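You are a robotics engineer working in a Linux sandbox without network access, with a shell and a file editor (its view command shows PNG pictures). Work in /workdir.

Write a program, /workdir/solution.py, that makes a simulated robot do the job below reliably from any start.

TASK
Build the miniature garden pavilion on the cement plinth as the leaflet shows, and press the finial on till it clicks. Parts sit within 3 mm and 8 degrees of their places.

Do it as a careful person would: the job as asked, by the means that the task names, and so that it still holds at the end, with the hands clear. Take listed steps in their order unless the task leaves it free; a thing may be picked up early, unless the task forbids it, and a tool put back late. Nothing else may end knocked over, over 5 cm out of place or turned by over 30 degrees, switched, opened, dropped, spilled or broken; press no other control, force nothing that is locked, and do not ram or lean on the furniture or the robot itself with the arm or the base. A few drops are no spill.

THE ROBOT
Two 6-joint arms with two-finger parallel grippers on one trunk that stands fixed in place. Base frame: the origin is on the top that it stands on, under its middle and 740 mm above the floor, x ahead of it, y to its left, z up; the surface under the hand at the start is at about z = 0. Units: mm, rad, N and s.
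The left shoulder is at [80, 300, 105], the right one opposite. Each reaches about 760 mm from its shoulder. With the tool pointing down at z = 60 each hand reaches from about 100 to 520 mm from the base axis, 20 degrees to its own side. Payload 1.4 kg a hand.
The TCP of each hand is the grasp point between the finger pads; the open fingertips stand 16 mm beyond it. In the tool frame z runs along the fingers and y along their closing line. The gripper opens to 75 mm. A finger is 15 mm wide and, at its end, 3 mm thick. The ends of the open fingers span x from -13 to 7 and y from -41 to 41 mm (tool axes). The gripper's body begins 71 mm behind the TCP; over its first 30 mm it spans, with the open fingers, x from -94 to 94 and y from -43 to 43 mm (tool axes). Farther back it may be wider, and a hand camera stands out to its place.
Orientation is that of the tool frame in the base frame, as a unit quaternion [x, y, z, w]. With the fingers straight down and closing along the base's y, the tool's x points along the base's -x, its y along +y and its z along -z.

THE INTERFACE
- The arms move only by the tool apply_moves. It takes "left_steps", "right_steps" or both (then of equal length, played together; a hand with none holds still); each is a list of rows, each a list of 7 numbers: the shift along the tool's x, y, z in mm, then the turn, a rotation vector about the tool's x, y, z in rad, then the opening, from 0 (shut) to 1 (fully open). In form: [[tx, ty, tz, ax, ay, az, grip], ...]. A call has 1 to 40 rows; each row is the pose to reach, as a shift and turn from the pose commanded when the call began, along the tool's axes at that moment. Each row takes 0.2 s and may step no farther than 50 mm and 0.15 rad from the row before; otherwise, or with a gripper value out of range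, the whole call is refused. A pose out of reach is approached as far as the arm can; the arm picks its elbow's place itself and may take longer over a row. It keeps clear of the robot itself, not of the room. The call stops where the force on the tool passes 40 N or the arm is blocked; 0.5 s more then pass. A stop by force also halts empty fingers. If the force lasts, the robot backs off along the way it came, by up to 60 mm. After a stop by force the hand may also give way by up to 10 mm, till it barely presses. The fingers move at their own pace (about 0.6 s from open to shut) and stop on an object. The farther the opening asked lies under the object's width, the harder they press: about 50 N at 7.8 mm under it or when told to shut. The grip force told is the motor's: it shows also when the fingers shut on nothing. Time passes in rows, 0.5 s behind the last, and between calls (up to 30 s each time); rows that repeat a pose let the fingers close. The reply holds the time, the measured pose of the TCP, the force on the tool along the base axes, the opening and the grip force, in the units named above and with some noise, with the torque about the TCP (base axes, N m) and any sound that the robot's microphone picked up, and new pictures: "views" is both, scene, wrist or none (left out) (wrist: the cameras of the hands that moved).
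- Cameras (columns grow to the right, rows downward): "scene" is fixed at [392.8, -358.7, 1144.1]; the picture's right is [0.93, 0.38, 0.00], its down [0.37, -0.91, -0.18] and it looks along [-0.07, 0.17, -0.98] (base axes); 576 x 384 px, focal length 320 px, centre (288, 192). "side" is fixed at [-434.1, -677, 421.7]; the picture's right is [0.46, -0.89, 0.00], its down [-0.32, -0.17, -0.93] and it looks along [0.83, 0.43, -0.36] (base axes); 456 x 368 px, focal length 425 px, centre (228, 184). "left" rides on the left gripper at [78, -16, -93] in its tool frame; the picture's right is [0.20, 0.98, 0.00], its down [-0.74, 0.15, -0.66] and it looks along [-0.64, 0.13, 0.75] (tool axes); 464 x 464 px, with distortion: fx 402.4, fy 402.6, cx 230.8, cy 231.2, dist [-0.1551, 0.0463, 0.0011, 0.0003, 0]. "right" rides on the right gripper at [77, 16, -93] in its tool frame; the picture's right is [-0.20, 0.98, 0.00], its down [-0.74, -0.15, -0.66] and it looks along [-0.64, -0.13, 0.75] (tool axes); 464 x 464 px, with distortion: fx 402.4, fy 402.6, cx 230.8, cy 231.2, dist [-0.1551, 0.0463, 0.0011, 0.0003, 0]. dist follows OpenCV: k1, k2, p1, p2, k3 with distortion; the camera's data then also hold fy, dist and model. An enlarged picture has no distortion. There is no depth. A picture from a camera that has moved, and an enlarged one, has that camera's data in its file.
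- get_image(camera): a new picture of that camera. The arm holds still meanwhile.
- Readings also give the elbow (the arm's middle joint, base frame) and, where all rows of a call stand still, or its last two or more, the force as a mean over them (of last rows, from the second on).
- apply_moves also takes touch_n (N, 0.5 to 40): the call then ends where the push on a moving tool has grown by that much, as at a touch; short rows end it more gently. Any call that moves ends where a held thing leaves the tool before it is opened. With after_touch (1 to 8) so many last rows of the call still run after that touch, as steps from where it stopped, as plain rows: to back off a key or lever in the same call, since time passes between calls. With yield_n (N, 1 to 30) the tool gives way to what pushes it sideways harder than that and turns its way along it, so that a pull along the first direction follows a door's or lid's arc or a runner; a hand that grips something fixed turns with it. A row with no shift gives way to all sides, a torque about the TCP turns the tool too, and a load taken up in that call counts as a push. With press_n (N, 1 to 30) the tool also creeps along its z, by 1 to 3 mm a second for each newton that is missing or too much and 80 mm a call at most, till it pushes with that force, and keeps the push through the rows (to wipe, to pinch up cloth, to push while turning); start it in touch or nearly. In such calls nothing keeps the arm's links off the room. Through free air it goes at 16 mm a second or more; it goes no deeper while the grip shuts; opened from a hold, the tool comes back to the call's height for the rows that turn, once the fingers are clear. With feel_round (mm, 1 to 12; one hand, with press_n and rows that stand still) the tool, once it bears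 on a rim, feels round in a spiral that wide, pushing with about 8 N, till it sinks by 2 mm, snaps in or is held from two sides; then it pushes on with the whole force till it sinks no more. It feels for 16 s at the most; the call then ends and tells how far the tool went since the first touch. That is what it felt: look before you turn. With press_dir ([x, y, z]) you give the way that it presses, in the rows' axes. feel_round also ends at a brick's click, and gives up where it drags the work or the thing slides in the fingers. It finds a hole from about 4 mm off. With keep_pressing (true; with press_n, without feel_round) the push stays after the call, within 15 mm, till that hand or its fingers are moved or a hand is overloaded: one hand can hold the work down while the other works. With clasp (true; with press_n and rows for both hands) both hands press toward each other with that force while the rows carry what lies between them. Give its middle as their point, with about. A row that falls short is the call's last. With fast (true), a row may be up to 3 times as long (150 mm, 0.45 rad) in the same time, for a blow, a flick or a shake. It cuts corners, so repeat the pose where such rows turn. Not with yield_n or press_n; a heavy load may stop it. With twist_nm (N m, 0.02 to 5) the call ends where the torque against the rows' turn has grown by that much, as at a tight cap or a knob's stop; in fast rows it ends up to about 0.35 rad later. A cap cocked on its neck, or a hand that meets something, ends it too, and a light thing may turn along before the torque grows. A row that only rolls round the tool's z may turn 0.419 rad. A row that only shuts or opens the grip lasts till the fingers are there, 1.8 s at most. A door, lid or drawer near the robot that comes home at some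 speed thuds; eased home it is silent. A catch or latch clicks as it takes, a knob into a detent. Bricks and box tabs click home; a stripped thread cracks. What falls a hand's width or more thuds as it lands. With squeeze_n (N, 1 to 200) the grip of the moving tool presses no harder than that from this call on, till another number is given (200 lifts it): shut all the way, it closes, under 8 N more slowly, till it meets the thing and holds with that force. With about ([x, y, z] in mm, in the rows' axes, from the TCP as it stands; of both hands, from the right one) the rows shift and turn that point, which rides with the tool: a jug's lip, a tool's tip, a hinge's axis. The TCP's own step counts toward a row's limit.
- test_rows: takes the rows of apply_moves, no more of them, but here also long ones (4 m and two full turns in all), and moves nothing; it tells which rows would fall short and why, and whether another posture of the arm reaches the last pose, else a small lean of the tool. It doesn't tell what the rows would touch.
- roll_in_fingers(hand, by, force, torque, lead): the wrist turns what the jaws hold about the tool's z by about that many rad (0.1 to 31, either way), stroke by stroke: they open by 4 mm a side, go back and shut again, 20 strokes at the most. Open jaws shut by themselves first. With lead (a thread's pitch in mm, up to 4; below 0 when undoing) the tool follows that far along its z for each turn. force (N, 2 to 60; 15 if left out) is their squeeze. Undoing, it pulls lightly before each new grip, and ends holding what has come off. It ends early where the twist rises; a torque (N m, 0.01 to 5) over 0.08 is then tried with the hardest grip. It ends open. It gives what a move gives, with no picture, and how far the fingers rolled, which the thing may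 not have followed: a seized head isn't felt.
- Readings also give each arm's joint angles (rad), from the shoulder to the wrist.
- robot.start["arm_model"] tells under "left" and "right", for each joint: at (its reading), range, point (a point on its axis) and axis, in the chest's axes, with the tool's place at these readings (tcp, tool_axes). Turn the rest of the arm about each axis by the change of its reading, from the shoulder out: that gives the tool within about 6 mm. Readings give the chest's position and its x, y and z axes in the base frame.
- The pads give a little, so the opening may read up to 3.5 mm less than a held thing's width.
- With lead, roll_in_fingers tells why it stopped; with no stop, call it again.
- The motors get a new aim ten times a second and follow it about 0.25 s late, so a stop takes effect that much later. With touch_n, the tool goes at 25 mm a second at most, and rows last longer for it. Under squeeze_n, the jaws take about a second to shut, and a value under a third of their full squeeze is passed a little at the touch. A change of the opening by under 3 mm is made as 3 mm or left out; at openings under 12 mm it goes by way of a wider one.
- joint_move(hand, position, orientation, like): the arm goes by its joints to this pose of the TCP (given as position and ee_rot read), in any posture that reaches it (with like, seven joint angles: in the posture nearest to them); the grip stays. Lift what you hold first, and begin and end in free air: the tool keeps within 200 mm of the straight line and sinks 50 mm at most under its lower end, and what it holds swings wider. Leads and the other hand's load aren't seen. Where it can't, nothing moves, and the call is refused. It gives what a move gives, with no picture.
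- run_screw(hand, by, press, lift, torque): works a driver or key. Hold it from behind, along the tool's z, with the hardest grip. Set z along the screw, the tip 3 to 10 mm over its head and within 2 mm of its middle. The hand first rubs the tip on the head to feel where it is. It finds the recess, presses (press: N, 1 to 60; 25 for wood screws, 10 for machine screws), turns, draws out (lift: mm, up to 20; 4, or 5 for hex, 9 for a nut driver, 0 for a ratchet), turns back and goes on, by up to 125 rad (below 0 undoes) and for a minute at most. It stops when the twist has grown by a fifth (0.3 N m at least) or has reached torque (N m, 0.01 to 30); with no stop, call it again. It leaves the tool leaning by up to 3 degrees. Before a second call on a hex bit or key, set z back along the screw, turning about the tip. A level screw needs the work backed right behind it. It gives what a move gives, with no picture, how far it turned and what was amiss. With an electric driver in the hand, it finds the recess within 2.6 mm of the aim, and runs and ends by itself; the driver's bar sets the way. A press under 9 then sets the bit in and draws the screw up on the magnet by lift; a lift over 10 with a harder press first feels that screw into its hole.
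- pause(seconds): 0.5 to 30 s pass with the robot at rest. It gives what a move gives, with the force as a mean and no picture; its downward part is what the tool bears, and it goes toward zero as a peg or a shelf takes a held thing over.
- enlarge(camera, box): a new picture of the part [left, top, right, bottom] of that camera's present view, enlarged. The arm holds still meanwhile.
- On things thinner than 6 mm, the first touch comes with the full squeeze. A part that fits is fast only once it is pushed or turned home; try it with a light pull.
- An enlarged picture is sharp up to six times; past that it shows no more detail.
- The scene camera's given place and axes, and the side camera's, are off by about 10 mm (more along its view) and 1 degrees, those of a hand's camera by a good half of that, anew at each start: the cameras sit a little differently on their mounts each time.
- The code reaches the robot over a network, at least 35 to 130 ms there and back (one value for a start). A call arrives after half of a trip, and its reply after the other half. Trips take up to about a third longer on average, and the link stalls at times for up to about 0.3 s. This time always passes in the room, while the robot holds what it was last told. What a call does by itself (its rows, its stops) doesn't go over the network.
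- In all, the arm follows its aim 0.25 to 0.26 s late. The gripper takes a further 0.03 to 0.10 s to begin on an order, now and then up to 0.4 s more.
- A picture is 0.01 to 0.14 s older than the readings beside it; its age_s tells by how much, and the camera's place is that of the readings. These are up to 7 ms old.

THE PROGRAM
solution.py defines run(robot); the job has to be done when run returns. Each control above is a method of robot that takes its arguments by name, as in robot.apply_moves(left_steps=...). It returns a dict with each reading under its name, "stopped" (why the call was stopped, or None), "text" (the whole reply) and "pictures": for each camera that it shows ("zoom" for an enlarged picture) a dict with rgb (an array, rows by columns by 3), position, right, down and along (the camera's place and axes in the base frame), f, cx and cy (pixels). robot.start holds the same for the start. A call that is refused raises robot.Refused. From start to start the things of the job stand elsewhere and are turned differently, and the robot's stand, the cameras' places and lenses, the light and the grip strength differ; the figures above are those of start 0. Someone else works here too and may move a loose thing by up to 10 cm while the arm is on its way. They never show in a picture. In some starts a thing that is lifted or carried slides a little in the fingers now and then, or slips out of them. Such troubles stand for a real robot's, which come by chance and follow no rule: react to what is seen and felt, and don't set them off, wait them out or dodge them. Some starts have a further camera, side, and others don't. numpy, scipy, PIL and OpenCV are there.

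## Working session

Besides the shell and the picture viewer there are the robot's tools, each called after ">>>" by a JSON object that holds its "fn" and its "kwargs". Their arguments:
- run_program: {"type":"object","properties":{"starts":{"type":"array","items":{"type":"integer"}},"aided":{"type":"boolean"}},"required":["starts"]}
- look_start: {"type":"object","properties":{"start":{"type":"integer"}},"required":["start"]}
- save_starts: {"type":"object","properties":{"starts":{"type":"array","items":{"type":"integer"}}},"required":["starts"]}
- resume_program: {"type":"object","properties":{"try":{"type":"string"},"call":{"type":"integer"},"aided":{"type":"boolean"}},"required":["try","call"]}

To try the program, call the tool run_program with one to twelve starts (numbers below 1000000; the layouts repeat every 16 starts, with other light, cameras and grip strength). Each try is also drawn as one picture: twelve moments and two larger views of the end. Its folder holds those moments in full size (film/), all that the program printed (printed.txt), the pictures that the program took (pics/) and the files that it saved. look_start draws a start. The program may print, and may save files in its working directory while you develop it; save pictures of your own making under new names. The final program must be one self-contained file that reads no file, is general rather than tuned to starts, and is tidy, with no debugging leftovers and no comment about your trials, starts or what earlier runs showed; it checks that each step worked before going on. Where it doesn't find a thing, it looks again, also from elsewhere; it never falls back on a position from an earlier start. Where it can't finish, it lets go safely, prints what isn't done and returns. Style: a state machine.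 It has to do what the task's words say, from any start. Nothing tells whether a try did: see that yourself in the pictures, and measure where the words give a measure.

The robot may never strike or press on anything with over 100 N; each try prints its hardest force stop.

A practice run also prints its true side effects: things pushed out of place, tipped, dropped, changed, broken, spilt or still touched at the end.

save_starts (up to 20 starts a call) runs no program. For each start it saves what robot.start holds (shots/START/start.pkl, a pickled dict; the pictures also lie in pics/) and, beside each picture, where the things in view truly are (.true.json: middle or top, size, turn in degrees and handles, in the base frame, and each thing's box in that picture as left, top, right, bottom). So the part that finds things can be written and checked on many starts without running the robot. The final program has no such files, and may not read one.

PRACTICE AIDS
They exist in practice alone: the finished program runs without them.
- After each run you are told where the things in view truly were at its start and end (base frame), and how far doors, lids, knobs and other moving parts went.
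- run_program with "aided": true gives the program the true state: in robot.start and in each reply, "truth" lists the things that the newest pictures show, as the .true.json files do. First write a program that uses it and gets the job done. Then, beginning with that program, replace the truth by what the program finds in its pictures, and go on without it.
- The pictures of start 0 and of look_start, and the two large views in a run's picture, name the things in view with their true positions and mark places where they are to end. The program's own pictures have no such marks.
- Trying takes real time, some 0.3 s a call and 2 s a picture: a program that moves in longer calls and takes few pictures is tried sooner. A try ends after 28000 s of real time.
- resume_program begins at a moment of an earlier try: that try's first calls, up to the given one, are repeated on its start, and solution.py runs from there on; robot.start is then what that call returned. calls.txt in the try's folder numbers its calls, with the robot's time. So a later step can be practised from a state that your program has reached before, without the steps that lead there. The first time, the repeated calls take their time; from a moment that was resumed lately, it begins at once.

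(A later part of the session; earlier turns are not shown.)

View /workdir/view/sheet0.png

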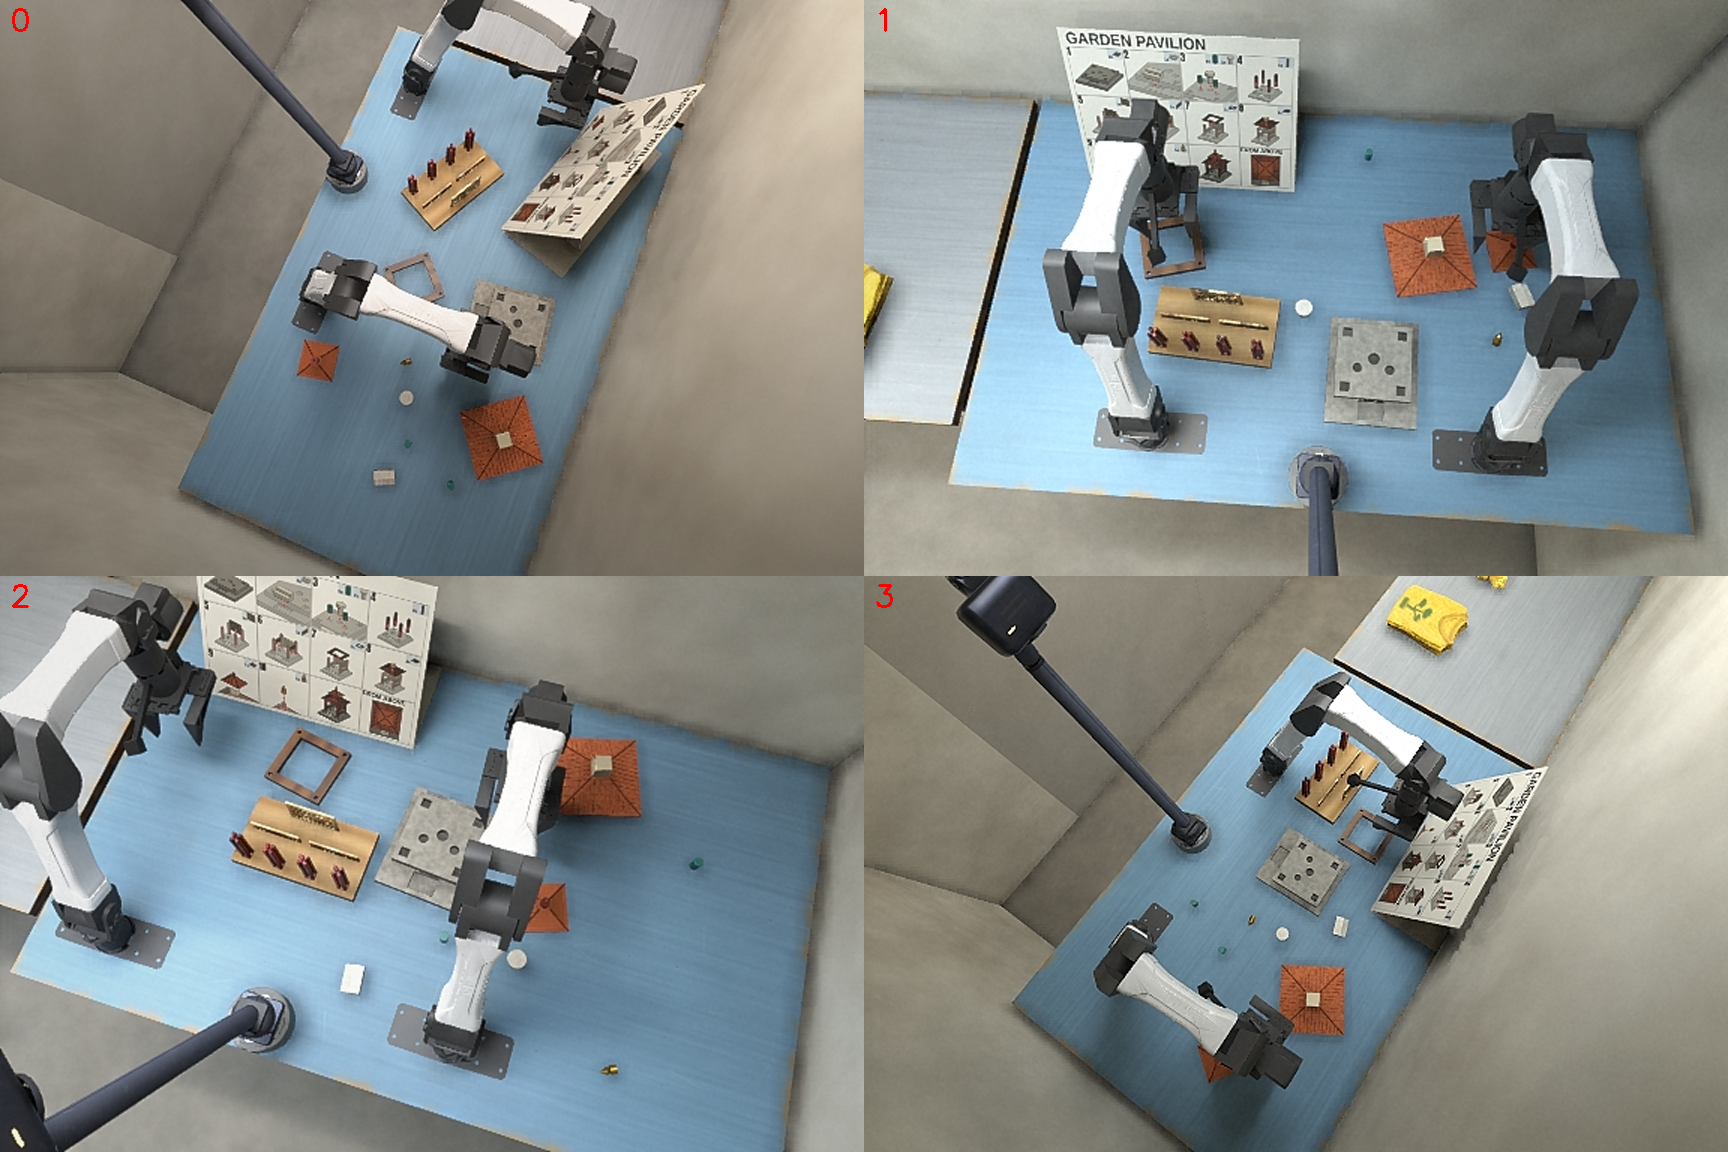

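View /workdir/view/sheet1.png

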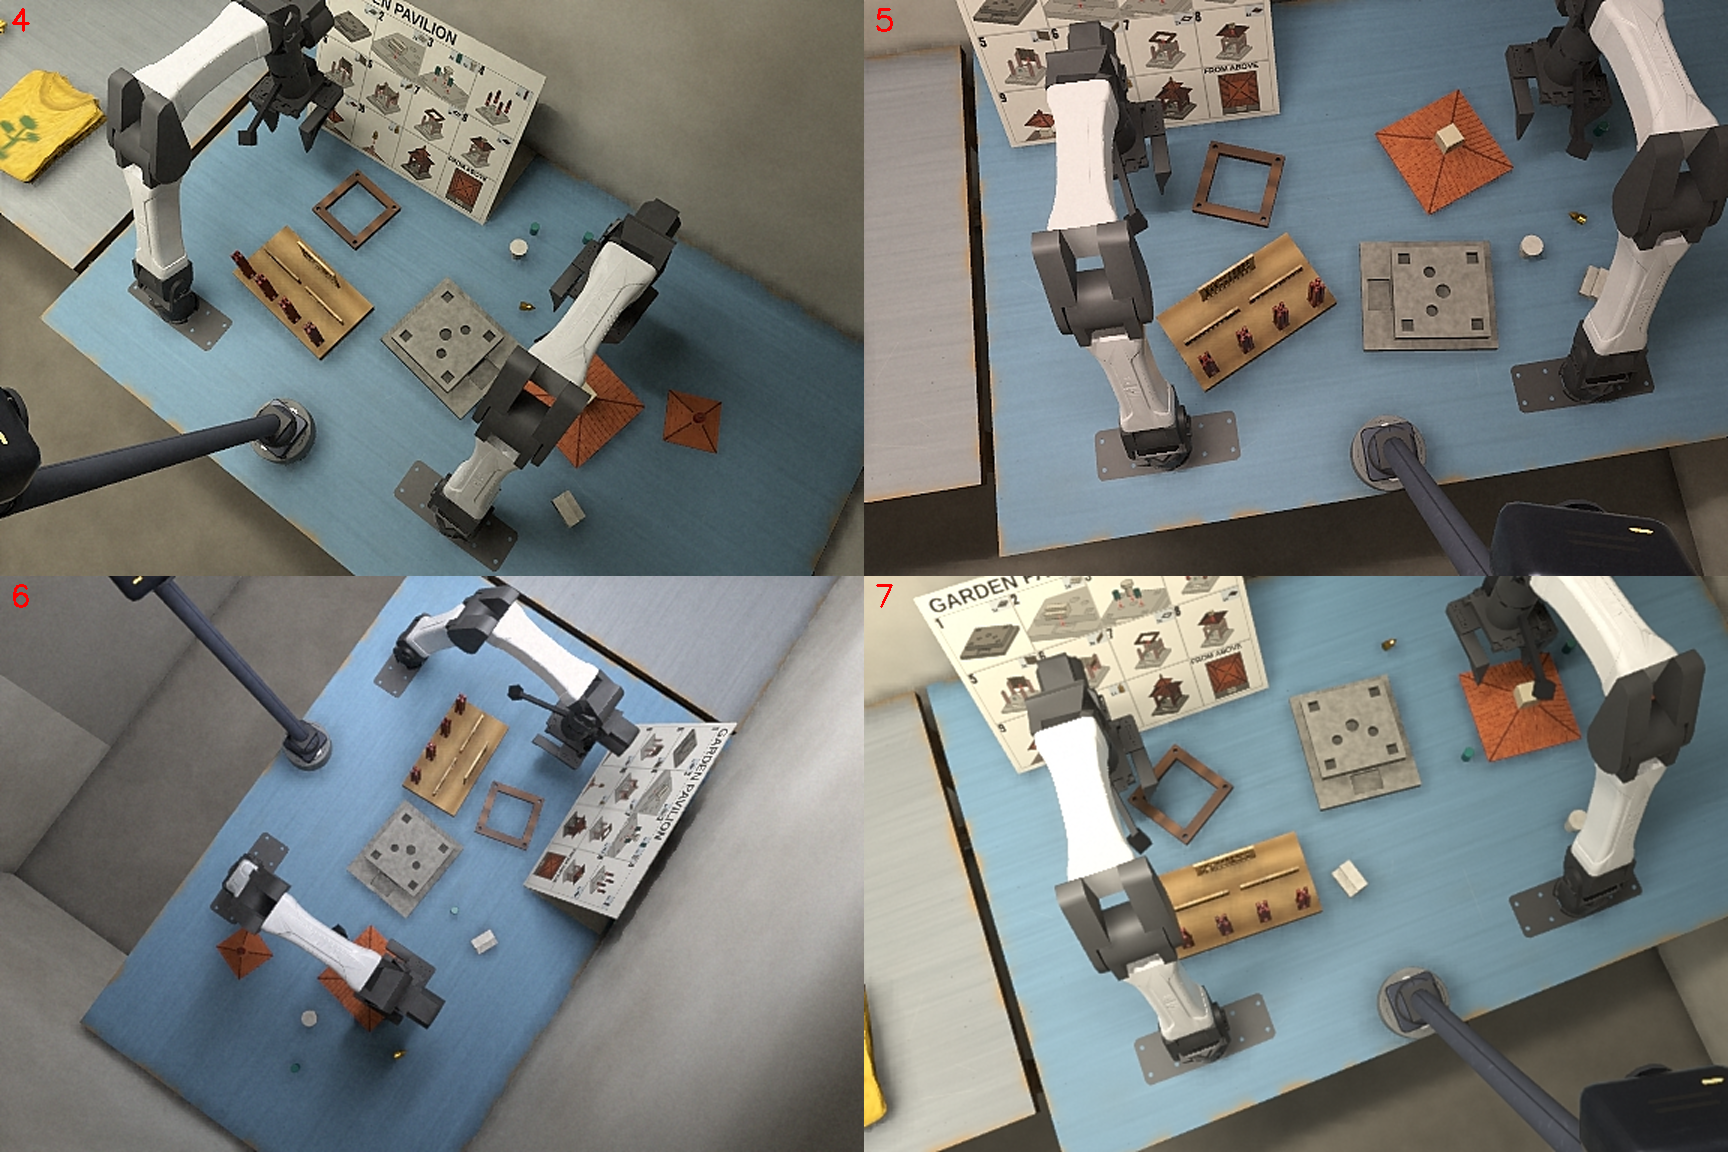

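View /workdir/view/sheet2.png

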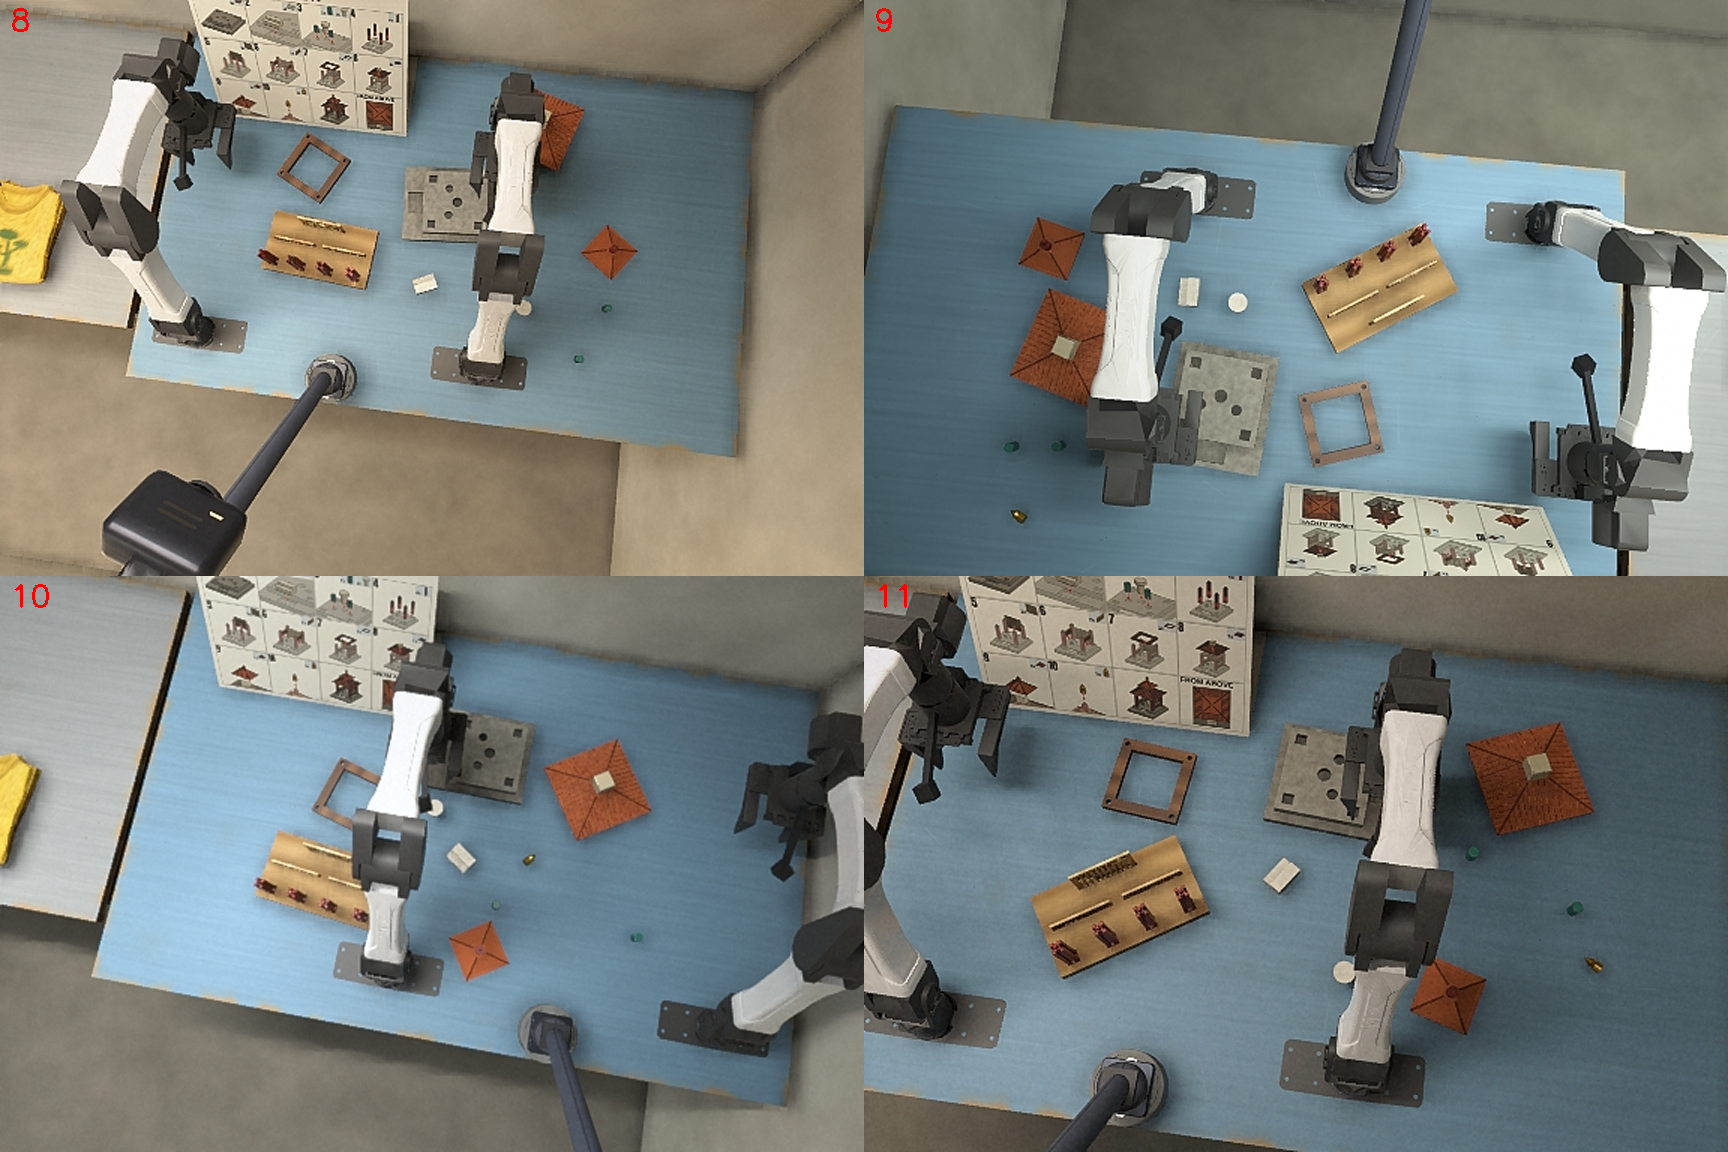

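View /workdir/view/sheet3.png

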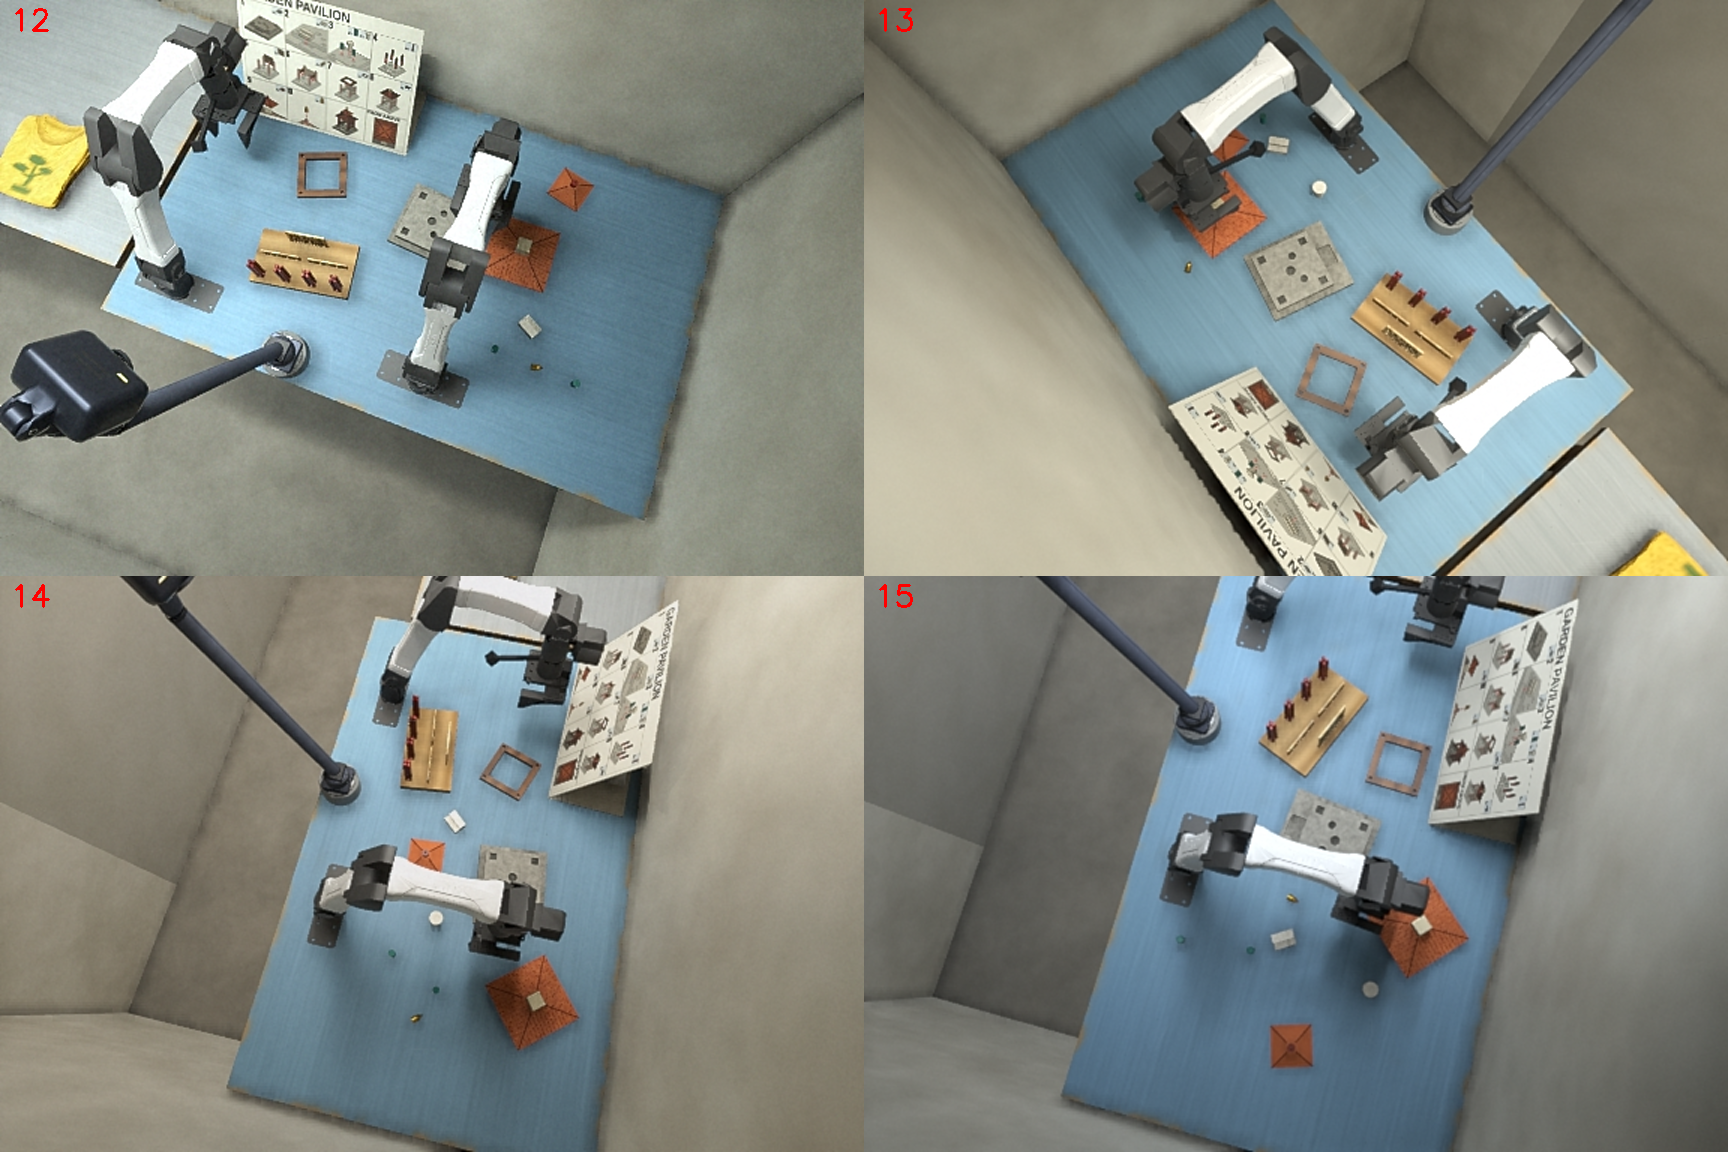

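```bash
cd /workdir; cat > solution.py <<'E'
import numpy as np, cv2, time
from scipy.spatial.transform import Rotation as Rot
def run(robot):
    print(robot.start['text'])
    r=robot.apply_moves(left_steps=[[0,10*i,-6*i,0,0,0,1] for i in range(1,21)], views='none')
    print(r['text'])
    print({k:v for k,v in r.items() if k not in('text','pictures')})
    r=robot.get_image(camera='scene')
    print(r['text'])
    cv2.imwrite('scene.png',r['pictures']['scene']['rgb'][:,:,::-1])
    for k,box in enumerate([[125,15,295,130],[130,25,215,80],[205,25,290,80],[135,60,220,115],[205,60,290,115],[140,85,225,140],[205,85,290,140]]):
        r=robot.enlarge(camera='scene',box=box)
        p=r['pictures']['zoom']
        print(r['text'],{a:(b if a!='rgb' else b.shape) for a,b in p.items()})
        cv2.imwrite(f'z{k}.png',p['rgb'][:,:,::-1])
E
```

```text
(no output)
```

>>> {"fn": "run_program", "kwargs": {"starts": [1], "aided": true}}

```text
start 1: the program ran to its end; ended at 3 s after 9 calls; force stops 0; side effects: none; picture: runs/003_start1/film.png
truly, at the start (base frame, mm): cement plinth middle [190.0, -91.0, 15.0], turned -91.0 degrees; step block middle [353.0, -373.0, 10.0], turned 19.0 degrees; miniature table middle [296.0, 41.0, 19.0], turned -15.0 degrees; drum stool middle [644.0, -73.0, 13.0], turned 149.0 degrees; drum stool middle [539.0, -352.0, 13.0], turned -121.0 degrees; grooved post middle [218.0, 298.0, 56.0], turned -94.0 degrees; grooved post middle [214.0, 238.0, 56.0], turned -94.0 degrees; grooved post middle [210.0, 178.0, 56.0], turned -94.0 degrees; grooved post middle [206.0, 118.0, 56.0], turned -94.0 degrees; low railing middle [266.0, 260.0, 22.0], turned -94.0 degrees; low railing middle [258.0, 150.0, 22.0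], turned -94.0 degrees; lattice screen middle [304.0, 202.0, 41.0], turned -94.0 degrees; beam frame middle [416.0, 309.0, 6.0], turned -165.0 degrees; large roof middle [427.0, -197.0, 32.0], turned 11.0 degrees; small roof middle [451.0, -358.0, 25.0], turned 10.0 degrees; finial middle [267.0, -324.0, 7.0], turned -25.0 degrees
truly, at the end (base frame, mm): cement plinth middle [190.0, -91.0, 15.0], turned -91.0 degrees; step block middle [353.0, -373.0, 10.0], turned 19.0 degrees; miniature table middle [296.0, 41.0, 19.0], turned -15.0 degrees; drum stool middle [644.0, -73.0, 13.0], turned 149.0 degrees; drum stool middle [539.0, -352.0, 13.0], turned -121.0 degrees; grooved post middle [218.0, 298.0, 56.0], turned -94.0 degrees; grooved post middle [214.0, 238.0, 56.0], turned -94.0 degrees; grooved post middle [210.0, 178.0, 56.0], turned -94.0 degrees; grooved post middle [206.0, 118.0, 56.0], turned -94.0 degrees; low railing middle [266.0, 260.0, 22.0], turned -94.0 degrees; low railing middle [258.0, 150.0, 22.0], turned -94.0 degrees; lattice screen middle [304.0, 202.0, 41.0], turned -94.0 degrees; beam frame middle [416.0, 309.0, 6.0], turned -165.0 degrees; large roof middle [427.0, -197.0, 32.0], turned 11.0 degrees; small roof middle [451.0, -358.0, 25.0], turned 10.0 degrees; finial middle [267.0, -324.0, 7.0], turned -25.0 degrees
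-197.0, 32.0], 'size': [156.0, 156.0, 64.0], 'yaw': 11.0, 'tilt': 0, 'foot_top_z': [0.0, 64.0]}, {'name': 'small roof', 'centre': [451.0, -358.0, 25.0], 'size': [86.0, 86.0, 49.0], 'yaw': 10.0, 'tilt': 0, 'foot_top_z': [0.0, 49.0]}, {'name': 'finial', 'centre': [267.0, -324.0, 7.0], 'size': [15.0, 15.0, 27.0], 'yaw': -25.0, 'tilt': 97, 'foot_top_z': [-2.0, 16.0]}]}
taken
3.34 times; it has an f, cx and cy of its own {'position': array([ -34.6,   36. , 1066.6]), 'right': array([ 0.0652, -0.9979,  0.    ]), 'down': array([-0.9373, -0.0612, -0.343 ]), 'along': array([ 0.3423,  0.0224, -0.9393]), 'f': 1290.5, 'cx': 548.5, 'cy': 591.0, 'age_s': 0.082, 'rgb': (384, 576, 3)}
6.78 times; it has an f, cx and cy of its own {'position': array([ -34.6,   36. , 1066.6]), 'right': array([ 0.0652, -0.9979,  0.    ]), 'down': array([-0.9373, -0.0612, -0.343 ]), 'along': array([ 0.3423,  0.0224, -0.9393]), 'f': 2618.9, 'cx': 1070.7, 'cy': 1137.3, 'age_s': 0.096, 'rgb': (384, 576, 3)}
6.78 times; it has an f, cx and cy of its own {'position': array([ -34.6,   36. , 1066.6]), 'right': array([ 0.0652, -0.9979,  0.    ]), 'down': array([-0.9373, -0.0612, -0.343 ]), 'along': array([ 0.3423,  0.0224, -0.9393]), 'f': 2618.9, 'cx': 562.4, 'cy': 1137.3, 'age_s': 0.109, 'rgb': (384, 576, 3)}
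6.78 times; it has an f, cx and cy of its own {'position': array([ -34.6,   36. , 1066.6]), 'right': array([ 0.0652, -0.9979,  0.    ]), 'down': array([-0.9373, -0.0612, -0.343 ]), 'along': array([ 0.3423,  0.0224, -0.9393]), 'f': 2618.9, 'cx': 1036.8, 'cy': 900.1, 'age_s': 0.089, 'rgb': (384, 576, 3)}
6.78 times; it has an f, cx and cy of its own {'position': array([ -34.6,   36. , 1066.6]), 'right': array([ 0.0652, -0.9979,  0.    ]), 'down': array([-0.9373, -0.0612, -0.343 ]), 'along': array([ 0.3423,  0.0224, -0.9393]), 'f': 2618.9, 'cx': 562.4, 'cy': 900.1, 'age_s': 0.092, 'rgb': (384, 576, 3)}
6.78 times; it has an f, cx and cy of its own {'position': array([ -34.6,   36. , 1066.6]), 'right': array([ 0.0652, -0.9979,  0.    ]), 'down': array([-0.9373, -0.0612, -0.343 ]), 'along': array([ 0.3423,  0.0224, -0.9393]), 'f': 2618.9, 'cx': 1002.9, 'cy': 730.7, 'age_s': 0.083, 'rgb': (384, 576, 3)}
6.78 times; it has an f, cx and cy of its own {'position': array([ -34.6,   36. , 1066.6]), 'right': array([ 0.0652, -0.9979,  0.    ]), 'down': array([-0.9373, -0.0612, -0.343 ]), 'along': array([ 0.3423,  0.0224, -0.9393]), 'f': 2618.9, 'cx': 562.4, 'cy': 730.7, 'age_s': 0.086, 'rgb': (384, 576, 3)}
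```

```bash
cd /workdir; ls runs/003_start1 runs/003_start1/*; cat runs/003_start1/calls.txt; head -c 3500 runs/003_start1/printed.txt | tail -c 2800; python3 - <<'E'
import cv2,numpy as np
d='runs/003_start1/'
z=[cv2.imread(d+f'z{k}.png') for k in range(1,7)]
cv2.imwrite('view/leaf.png',np.vstack([np.hstack(z[0:2]),np.hstack(z[2:4]),np.hstack(z[4:6])]))
E
```

```text
runs/003_start1/calls.txt
runs/003_start1/film.png
runs/003_start1/printed.txt
runs/003_start1/scene.png
runs/003_start1/solution.py
runs/003_start1/z0.png
runs/003_start1/z1.png
runs/003_start1/z2.png
runs/003_start1/z3.png
runs/003_start1/z4.png
runs/003_start1/z5.png
runs/003_start1/z6.png

runs/003_start1:
calls.txt
film
film.png
pics
printed.txt
scene.png
solution.py
z0.png
z1.png
z2.png
z3.png
z4.png
z5.png
z6.png

runs/003_start1/film:
00_0s.png
01_0s.png
02_0s.png
03_2s.png
04_2s.png
05_2s.png
06_2s.png
07_2s.png
08_2s.png
09_3s.png
10_3s.png
11_3s.png

runs/003_start1/pics:
000_left.json
000_left.png
000_right.json
000_right.png
000_scene.json
000_scene.png
000_side.json
000_side.png
002_scene.json
002_scene.png
003_zoom.json
003_zoom.png
004_zoom.json
004_zoom.png
005_zoom.json
005_zoom.png
006_zoom.json
006_zoom.png
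007_zoom.json
007_zoom.png
008_zoom.json
008_zoom.png
009_zoom.json
009_zoom.png
1 2.0 s apply_moves
2 2.0 s get_image
3 2.1 s enlarge
4 2.2 s enlarge
5 2.3 s enlarge
6 2.4 s enlarge
7 2.4 s enlarge
8 2.5 s enlarge
9 2.6 s enlarge
0, 1.0]]
t: 2.0
left_position: [396.4, 350.9, 151.9]
left_ee_rot: [-0.002, 1.0, -0.005, 0.004]
left_contact_force: [-4.4, -1.2, -2.6]
left_ft_torque: [0.04, -0.05, 0.02]
left_finger_gap: 74.9
left_grip_force: 0.2
left_joint angles: [-0.138, 0.45, 0.0, 1.162, 1.522, 1.56, -0.134]
left_elbow: [193.0, 319.1, 343.0]
left hand out of reach, approached as far as the arm can: row 7 (row 7: joint 4 at its end (1 is at the shoulder); short by 11.0 mm and 0.0 rad)
right_position: [398.4, -294.6, 124.1]
right_ee_rot: [0.002, 1.0, 0.005, -0.004]
right_contact_force: [0.7, -0.9, 0.1]
right_ft_torque: [-0.01, 0.0, 0.02]
right_finger_gap: 74.9
right_grip_force: 0.1
right_joint angles: [0.009, 0.443, 0.0, 1.286, 1.421, 1.562, 0.014]
right_elbow: [193.1, -299.1, 344.1]
left joints allow a turn about the tool's z of: [1.92, -2.269]
chest position: [0.0, -0.0, 105.1]
chest axes: [[1.0, 0.0, 0.0], [0.0, 1.0, 0.0], [0.0, 0.0, 1.0]]
{'stopped': None, 't': 2.0, 'left_position': [396.4, 350.9, 151.9], 'left_ee_rot': [-0.002, 1.0, -0.005, 0.004], 'left_contact_force': [-4.4, -1.2, -2.6], 'left_ft_torque': [0.04, -0.05, 0.02], 'left_finger_gap': 74.9, 'left_grip_force': 0.2, 'left_joint angles': [-0.138, 0.45, 0.0, 1.162, 1.522, 1.56, -0.134], 'left_elbow': [193.0, 319.1, 343.0], 'left hand out of reach, approached as far as the arm can': 'row 7 (row 7: joint 4 at its end (1 is at the shoulder); short by 11.0 mm and 0.0 rad)', 'right_position': [398.4, -294.6, 124.1], 'right_ee_rot': [0.002, 1.0, 0.005, -0.004], 'right_contact_force': [0.7, -0.9, 0.1], 'right_ft_torque':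 [-0.01, 0.0, 0.02], 'right_finger_gap': 74.9, 'right_grip_force': 0.1, 'right_joint angles': [0.009, 0.443, 0.0, 1.286, 1.421, 1.562, 0.014], 'right_elbow': [193.1, -299.1, 344.1], "left joints allow a turn about the tool's z of": [1.92, -2.269], 'chest position': [0.0, -0.0, 105.1], 'chest axes': [[1.0, 0.0, 0.0], [0.0, 1.0, 0.0], [0.0, 0.0, 1.0]], 'truth': [{'name': 'cement plinth', 'centre': [190.0, -91.0, 15.0], 'size': [164.0, 194.0, 30.0], 'yaw': -91.0, 'tilt': 0, 'foot_top_z': [0.0, 30.0]}, {'name': 'step block', 'centre': [353.0, -373.0, 10.0], 'size': [46.0, 32.0, 20.0], 'yaw': 19.0, 'tilt': 0, 'foot_top_z': [0.0, 20.0]}, {'name': 'miniature table', 'centre': [296.0, 41.0, 19.0], 'size': [31.0, 31.0, 37.0], 'yaw': -15.0, 'tilt': 0, 'foot_top_z': [0.0, 37.0]}, {'name': 'drum stool', 'centre': [644.0, -73.0, 13.0], 'size': [16.0, 16.0, 25.0], 'yaw': 149.0, 'tilt': 0, 'foot_top_z': [0.0, 25.0]}, {'name': 'drum stool', 'centre': [539.0, -352.0, 13.0], 'size': [16.0, 16.0, 25.0], 'yaw': -121.0, 'tilt': 0, 'foot_top_z': [0.0, 25.0]}, {'name': 'grooved post', 'centre': [218.0, 298.0, 56.0], 'size': [16.0, 16.0, 100.0], 'yaw': -94.0, 'tilt': 0, 'foot_top_z': [6.0, 106.0]}, {'name': 'grooved post', 'centre': 
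```

View /workdir/view/leaf.png

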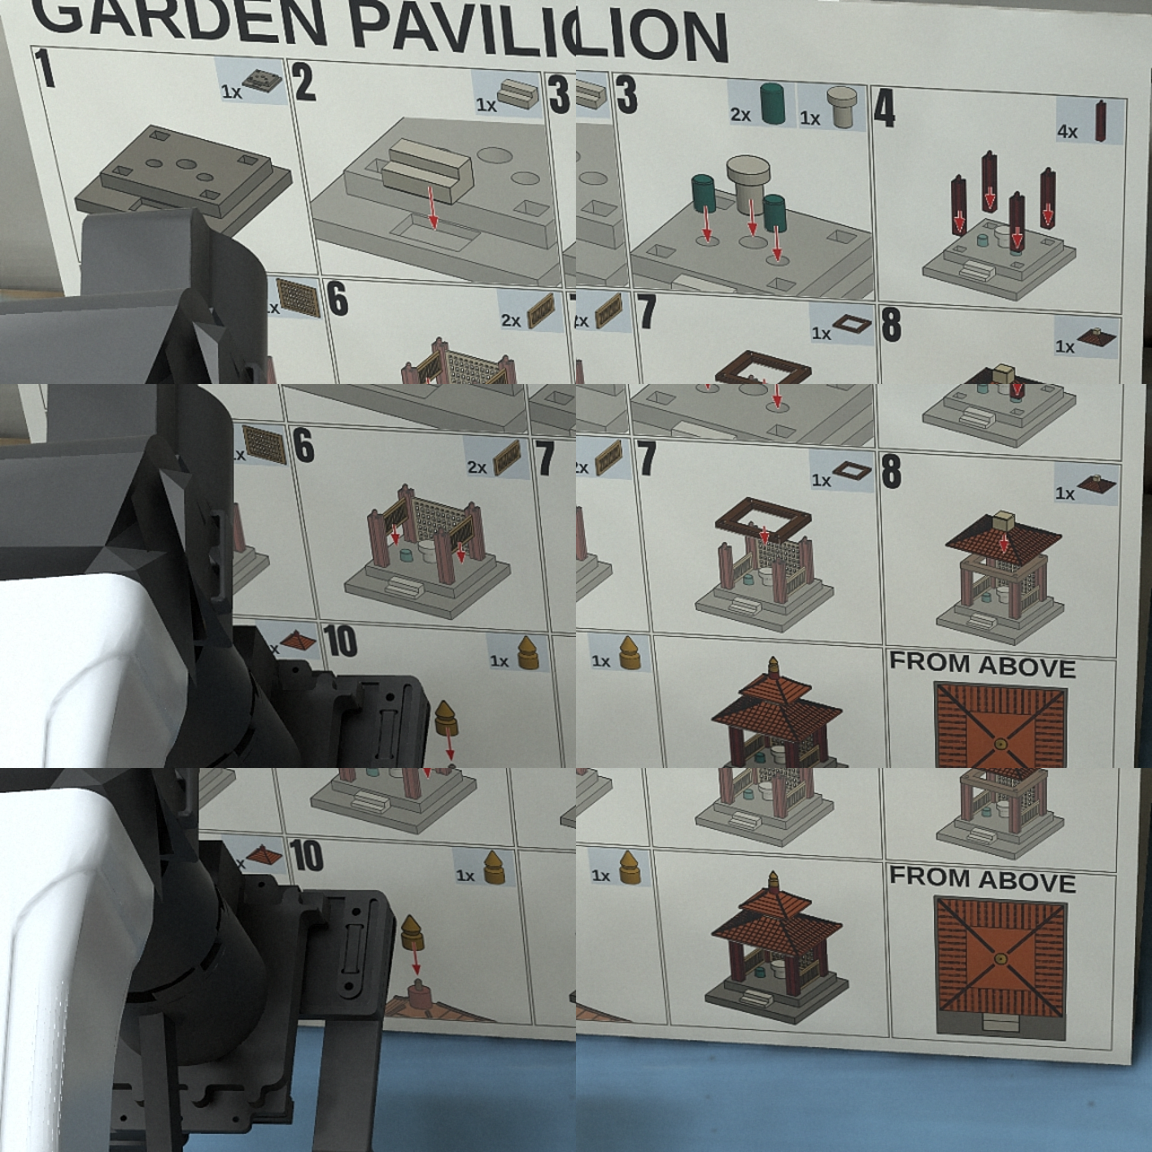

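```bash
cd /workdir; mkdir -p dev; cat > dev/kin0.py <<'E'
import numpy as np, cv2, time, pickle
from scipy.spatial.transform import Rotation as Rot
J=[0,1,3,4,5,6]
def rotv(v):
    return cv2.Rodrigues(np.asarray(v,float))[0]
def logr(R):
    return Rot.from_matrix(R).as_rotvec()
def pose(R,p):
    T=np.eye(4);T[:3,:3]=R;T[:3,3]=p;return T
def inv(T):
    return pose(T[:3,:3].T,-T[:3,:3].T@T[:3,3])
def Rz(a): return rotv([0,0,a])
def Ry(a): return rotv([0,a,0])
def Rx(a): return rotv([a,0,0])
DOWN=np.diag([-1.,1,-1])
def tool(az,tilt,roll=0):
    return Rz(np.radians(az))@Ry(-np.radians(tilt))@DOWN@Rz(np.radians(roll))
class Kin:
    def __init__(s,start,hand):
        m=start['arm_model'][hand]
        c=np.array(start['chest position'])
        s.q0=np.array(m['at'])[J]; s.rng=np.array(m['range'])[J]
        s.pt=np.array(m['point'])[J]+c
        s.ax=np.array(m['axis'])[J]; s.ax/=np.linalg.norm(s.ax,axis=1)[:,None]
        u,_,v=np.linalg.svd(np.array(m['tool_axes']).T)
        s.T0=pose(u@v,np.array(m['tcp'])+c)
    def fk(s,q,jac=False):
        R=np.eye(3);p=np.zeros(3);A=[];P=[]
        for i in range(6):
            A.append(R@s.ax[i]);P.append(R@s.pt[i]+p)
            Ri=rotv(s.ax[i]*(q[i]-s.q0[i]))
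            p=R@(s.pt[i]-Ri@s.pt[i])+p;R=R@Ri
        T=pose(R,p)@s.T0
        if not jac: return T
        A=np.array(A);P=np.array(P)
        return T,np.vstack([np.cross(A,T[:3,3]-P).T,A.T]),P
    def ik(s,T,q=None):
        if q is None:
            q=s.q0.copy(); d=T[:2,3]-s.pt[0,:2]; q[0]=np.arctan2(d[1],d[0])*s.ax[0,2]
        q=np.array(q,float)
        W=np.array([1,1,1,200,200,200.])
        for it in range(60):
            F,Jm,_=s.fk(q,True)
            e=np.r_[T[:3,3]-F[:3,3],logr(T[:3,:3]@F[:3,:3].T)]*W
            if np.linalg.norm(e)<0.01:break
            Jm=Jm*W[:,None]
            dq=np.linalg.solve(Jm.T@Jm+25*np.eye(6),Jm.T@e)
            q+=dq*min(1,0.4/np.abs(dq).max())
        return q,np.linalg.norm(e),np.minimum(q-s.rng[:,0],s.rng[:,1]-q).min()
def readpose(r,h):
    return pose(Rot.from_quat(r[h+'_ee_rot']).as_matrix(),r[h+'_position'])
LOG=[]
def keep(r,tag):
    LOG.append((tag,r))
def dump():
    pickle.dump(LOG,open('log.pkl','wb'))
def jm(robot,h,T,K=None):
    kw={}
    if K is not None:
        q,e,m=K.ik(T)
        if e>1 or m<0: print('IK?',h,T[:3,3],q.round(2),e,m)
    try:
        r=robot.joint_move(hand=h,position=[float(x) for x in T[:3,3]],orientation=[float(x) for x in Rot.from_matrix(T[:3,:3]).as_quat()],**kw)
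    except robot.Refused as e:
        print('refused',e);return None
    M=readpose(r,h)
    print(h,'t',r['t'],'aim',T[:3,3].round(1),'err',(M[:3,3]-T[:3,3]).round(1),np.degrees(logr(M[:3,:3]@T[:3,:3].T)).round(2),'F',r[h+'_contact_force'],r['stopped'])
    return r
CAM={'left':(np.array([78,-16,-93.]),np.array([[.20,.98,0],[-.74,.15,-.66],[-.64,.13,.75]]).T),'right':(np.array([77,16,-93.]),np.array([[-.20,.98,0],[-.74,-.15,-.66],[-.64,-.13,.75]]).T)}
def lookpose(h,target,dist,az,tilt,roll=0):
    R=tool(az,tilt,roll);c,Rc=CAM[h]
    cam=np.array(target,float)-R@Rc[:,2]*dist
    return pose(R,cam-R@c)
E
python3 - <<'E'
import sys;sys.path.insert(0,'/workdir/dev')
from kin0 import *
s=pickle.load(open('/workdir/shots/1/start.pkl','rb'))
K=Kin(s,'right')
print(K.fk(np.array(s['right_joint angles'])[J]).round(3))
print('min/max tilt feasible (margin .05) for r,z')
for z in [15,60,100,140,180,220,260,300]:
    row=[]
    for r in [100,150,200,250,300,350,400,450,500,550,600,650,700]:
        ok=[]
        for t in range(-60,95,5):
            q,e,m=K.ik(pose(tool(0,t),[60+r,-300,z]))
            if e<.5 and m>.05: ok.append(t)
        row.append(f'{ok[0]:3d}/{ok[-1]:3d}' if ok else '   -   ')
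    print(z,' '.join(row))
E
```

```text
[[-1.00000e+00  5.00000e-03 -1.00000e-02  3.98206e+02]
 [ 5.00000e-03  1.00000e+00  9.00000e-03 -2.94858e+02]
 [ 1.00000e-02  9.00000e-03 -1.00000e+00  1.24452e+02]
 [ 0.00000e+00  0.00000e+00  0.00000e+00  1.00000e+00]]
min/max tilt feasible (margin .05) for r,z
15 -60/ 35 -55/ 45 -40/ 50 -35/ 55 -25/ 60 -15/ 75 -10/ 80   0/ 80  10/ 85  20/ 90  35/ 90  45/ 90  55/ 90
60 -50/ 40 -40/ 50 -30/ 65 -25/ 65 -15/ 70 -10/ 80  -5/ 85   5/ 85  15/ 90  25/ 90  35/ 90  45/ 90  60/ 90
100 -20/ 45 -20/ 55 -20/ 65 -15/ 75 -10/ 75  -5/ 90   0/ 90  10/ 90  20/ 90  30/ 90  40/ 90  50/ 90  65/ 90
140   5/ 55  -5/ 60  -5/ 70  -5/ 85   0/ 85   5/ 90  10/ 90  15/ 90  25/ 90  35/ 90  45/ 90  55/ 90  65/ 90
180  25/ 60  10/ 70   5/ 80   5/ 90   5/ 90  10/ 90  15/ 90  20/ 90  30/ 90  40/ 90  50/ 90  60/ 90  70/ 90
220  35/ 70  25/ 75  20/ 85  15/ 90  15/ 90  20/ 90  20/ 90  25/ 90  35/ 90  45/ 90  55/ 90  65/ 90  75/ 90
260  45/ 75  35/ 85  30/ 90  25/ 90  25/ 90  25/ 90  30/ 90  35/ 90  40/ 90  50/ 90  60/ 90  70/ 90  80/ 90
300  55/ 85  45/ 90  35/ 90  35/ 90  35/ 90  35/ 90  35/ 90  40/ 90  50/ 90  55/ 90  65/ 90  75/ 90  85/ 90
```

```bash
cd /workdir; cat dev/kin0.py > solution.py; cat >> solution.py <<'E'
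def run(robot):
    K={h:Kin(robot.start,h) for h in('left','right')}
    def look(h,tag,target,dist,az,tilt,roll=0,zooms=()):
        T=lookpose(h,target,dist,az,tilt,roll)
        r=jm(robot,h,T,K[h])
        if r is None: return
        r=robot.pause(seconds=0.5); keep(r,tag+'_pose')
        print('   fk err',(K[h].fk(np.array(r[h+'_joint angles'])[J])[:3,3]-r[h+'_position']).round(1), (np.array(r[h+'_position'])-T[:3,3]).round(1))
        r=robot.get_image(camera=h);keep(r,tag)
        cv2.imwrite(tag+'.png',r['pictures'][h]['rgb'][:,:,::-1])
        for i,b in enumerate(zooms):
            r=robot.enlarge(camera=h,box=b);keep(r,tag+f'_z{i}')
            cv2.imwrite(tag+f'_z{i}.png',r['pictures']['zoom']['rgb'][:,:,::-1])
    jm(robot,'right',pose(tool(0,20),[350,-300,200]),K['right'])
    look('right','plinthA',[210,-91,20],260,55,-8)
    look('right','plinthB',[210,-91,20],260,55,-8,roll=90)
    look('right','plinthC',[210,-91,20],260,55,-8,roll=-90)
    look('right','roofA',[427,-197,30],250,15,5)
    look('right','roofB',[451,-358,30],200,-10,5)
    look('right','stepA',[353,-373,10],200,-10,0,zooms=[[160,160,300,300]])
    look('right','finA',[267,-324,7],200,-10,0,zooms=[[170,170,290,290]])
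    jm(robot,'right',pose(tool(-20,20),[350,-400,200]),K['right'])
    jm(robot,'left',pose(tool(0,20),[380,300,220]),K['left'])
    look('left','rackA',[240,200,60],280,-25,15)
    look('left','rackB',[240,200,60],280,-25,15,roll=90)
    look('left','rackC',[240,200,60],280,-25,15,roll=-90)
    dump()
E
```

```text
(no output)
```

>>> {"fn": "run_program", "kwargs": {"starts": [1]}}

```text
start 1: the program ran to its end; ended at 29 s after 35 calls; force stops 0; side effects: none; picture: runs/004_start1/film.png
truly, at the start (base frame, mm): cement plinth middle [190.0, -91.0, 15.0], turned -91.0 degrees; step block middle [353.0, -373.0, 10.0], turned 19.0 degrees; miniature table middle [296.0, 41.0, 19.0], turned -15.0 degrees; drum stool middle [644.0, -73.0, 13.0], turned 149.0 degrees; drum stool middle [539.0, -352.0, 13.0], turned -121.0 degrees; grooved post middle [218.0, 298.0, 56.0], turned -94.0 degrees; grooved post middle [214.0, 238.0, 56.0], turned -94.0 degrees; grooved post middle [210.0, 178.0, 56.0], turned -94.0 degrees; grooved post middle [206.0, 118.0, 56.0], turned -94.0 degrees; low railing middle [266.0, 260.0, 22.0], turned -94.0 degrees; low railing middle [258.0, 150.0, 22.0], turned -94.0 degrees; lattice screen middle [304.0, 202.0, 41.0], turned -94.0 degrees; beam frame middle [416.0, 309.0, 6.0], turned -165.0 degrees; large roof middle [427.0, -197.0, 32.0], turned 11.0 degrees; small roof middle [451.0, -358.0, 25.0], turned 10.0 degrees; finial middle [267.0, -324.0, 7.0], turned -25.0 degrees
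truly, at the end (base frame, mm): cement plinth middle [190.0, -91.0, 15.0], turned -91.0 degrees; step block middle [353.0, -373.0, 10.0], turned 19.0 degrees; miniature table middle [296.0, 41.0, 19.0], turned -15.0 degrees; drum stool middle [644.0, -73.0, 13.0], turned 149.0 degrees; drum stool middle [539.0, -352.0, 13.0], turned -121.0 degrees; grooved post middle [218.0, 298.0, 56.0], turned -94.0 degrees; grooved post middle [214.0, 238.0, 56.0], turned -94.0 degrees; grooved post middle [210.0, 178.0, 56.0], turned -94.0 degrees; grooved post middle [206.0, 118.0, 56.0], turned -94.0 degrees; low railing middle [266.0, 260.0, 22.0], turned -94.0 degrees; low railing middle [258.0, 150.0, 22.0], turned -94.0 degrees; lattice screen middle [304.0, 202.0, 41.0], turned -94.0 degrees; beam frame middle [416.0, 309.0, 6.0], turned -165.0 degrees; large roof middle [427.0, -197.0, 32.0], turned 11.0 degrees; small roof middle [451.0, -358.0, 25.0], turned 10.0 degrees; finial middle [267.0, -324.0, 7.0], turned -25.0 degrees
right t 1.1 aim [ 350. -300.  200.] err [-4.9  3.2  8. ] [ 0.72 -0.04 -0.11] F [0.1, 0.9, 2.4] None
right t 2.5 aim [ 152.8 -141.7  133.4] err [4.9 5.  2.7] [ 1.93 -0.91  0.11] F [0.1, -0.3, 0.8] None
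   fk err [-0.1 -0.2 -0. ] [3.  4.1 2.3]
right t 5.0 aim [155.  -13.7 118.5] err [ -3.2 -10.    0.3] [-0.21  0.7   5.44] F [-0.8, -2.5, -0.2] None
   fk err [-0.1 -0.1  0.2] [-0.7 -5.5  0.2]
right t 8.1 aim [ 281.3 -145.1  123.5] err [-1.6  2.6 -1. ] [-0.37  0.07 -4.11] F [1.6, 2.6, 1.5] None
   fk err [ 0.1 -0.   0.2] [-0.2  4.3 -1.8]
right t 10.7 aim [ 334.9 -204.6  116.9] err [-7.8 -7.9 -0. ] [-1.39  1.08  5.6 ] F [-2.7, -1.0, -1.0] None
   fk err [ 0.4  0.2 -0.1] [-7.5 -3.6 -0.1]
right t 12.8 aim [ 397.8 -338.5   82.3] err [-9.9  0.5 -0.7] [-0.11  1.33 -0.58] F [-3.9, -0.6, 0.2] None
   fk err [-0.1 -0.1  0.1] [-8.5 -0.   0.1]
right t 15.0 aim [ 304.5 -354.3   67. ] err [0.2 0.4 1.3] [-0.37  1.07 -0.78] F [2.4, -0.5, 0.3] None
   fk err [0.  0.1 0.1] [ 0.6 -0.4 -0.8]
right t 17.2 aim [ 218.5 -305.3   64. ] err [ 4.5 -3.3  2. ] [-0.39 -0.54  1.17] F [0.7, -1.1, 0.9] None
   fk err [-0.4 -0.1 -0.2] [ 3.5 -2.   1.5]
right t 19.7 aim [ 350. -400.  200.] err [ 3.8 -0.4  1.2] [-0.66 -1.91 -0.76] F [-1.7, 1.3, -1.5] None
left t 20.7 aim [380. 300. 220.] err [-3.7 -4.6  3.1] [-0.79 -0.39 -0.14] F [-2.8, -0.4, -0.7] None
left t 22.0 aim [115.3 235.6 146.8] err [ 2.3 -2.7  4.1] [-1.16  0.01 -1.75] F [1.6, 1.3, 0.2] None
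   fk err [-0.   0.1  0.4] [ 1.5 -2.9  2.8]
left t 24.7 aim [237.5 312.8 167.7] err [-10.3   3.4  -6.5] [0.01 1.9  4.97] F [-1.0, -0.6, -1.9] None
   fk err [-0.  -0.   0.1] [-6.5  1.5 -5.8]
left t 28.0 aim [187.6 112.8 178.3] err [-7.6  6.2 -5.8] [ 1.4   1.34 -3.94] F [0.9, 1.7, -3.2] None
   fk err [ 0.1 -0.2  0.3] [-4.4  5.  -5.1]
```

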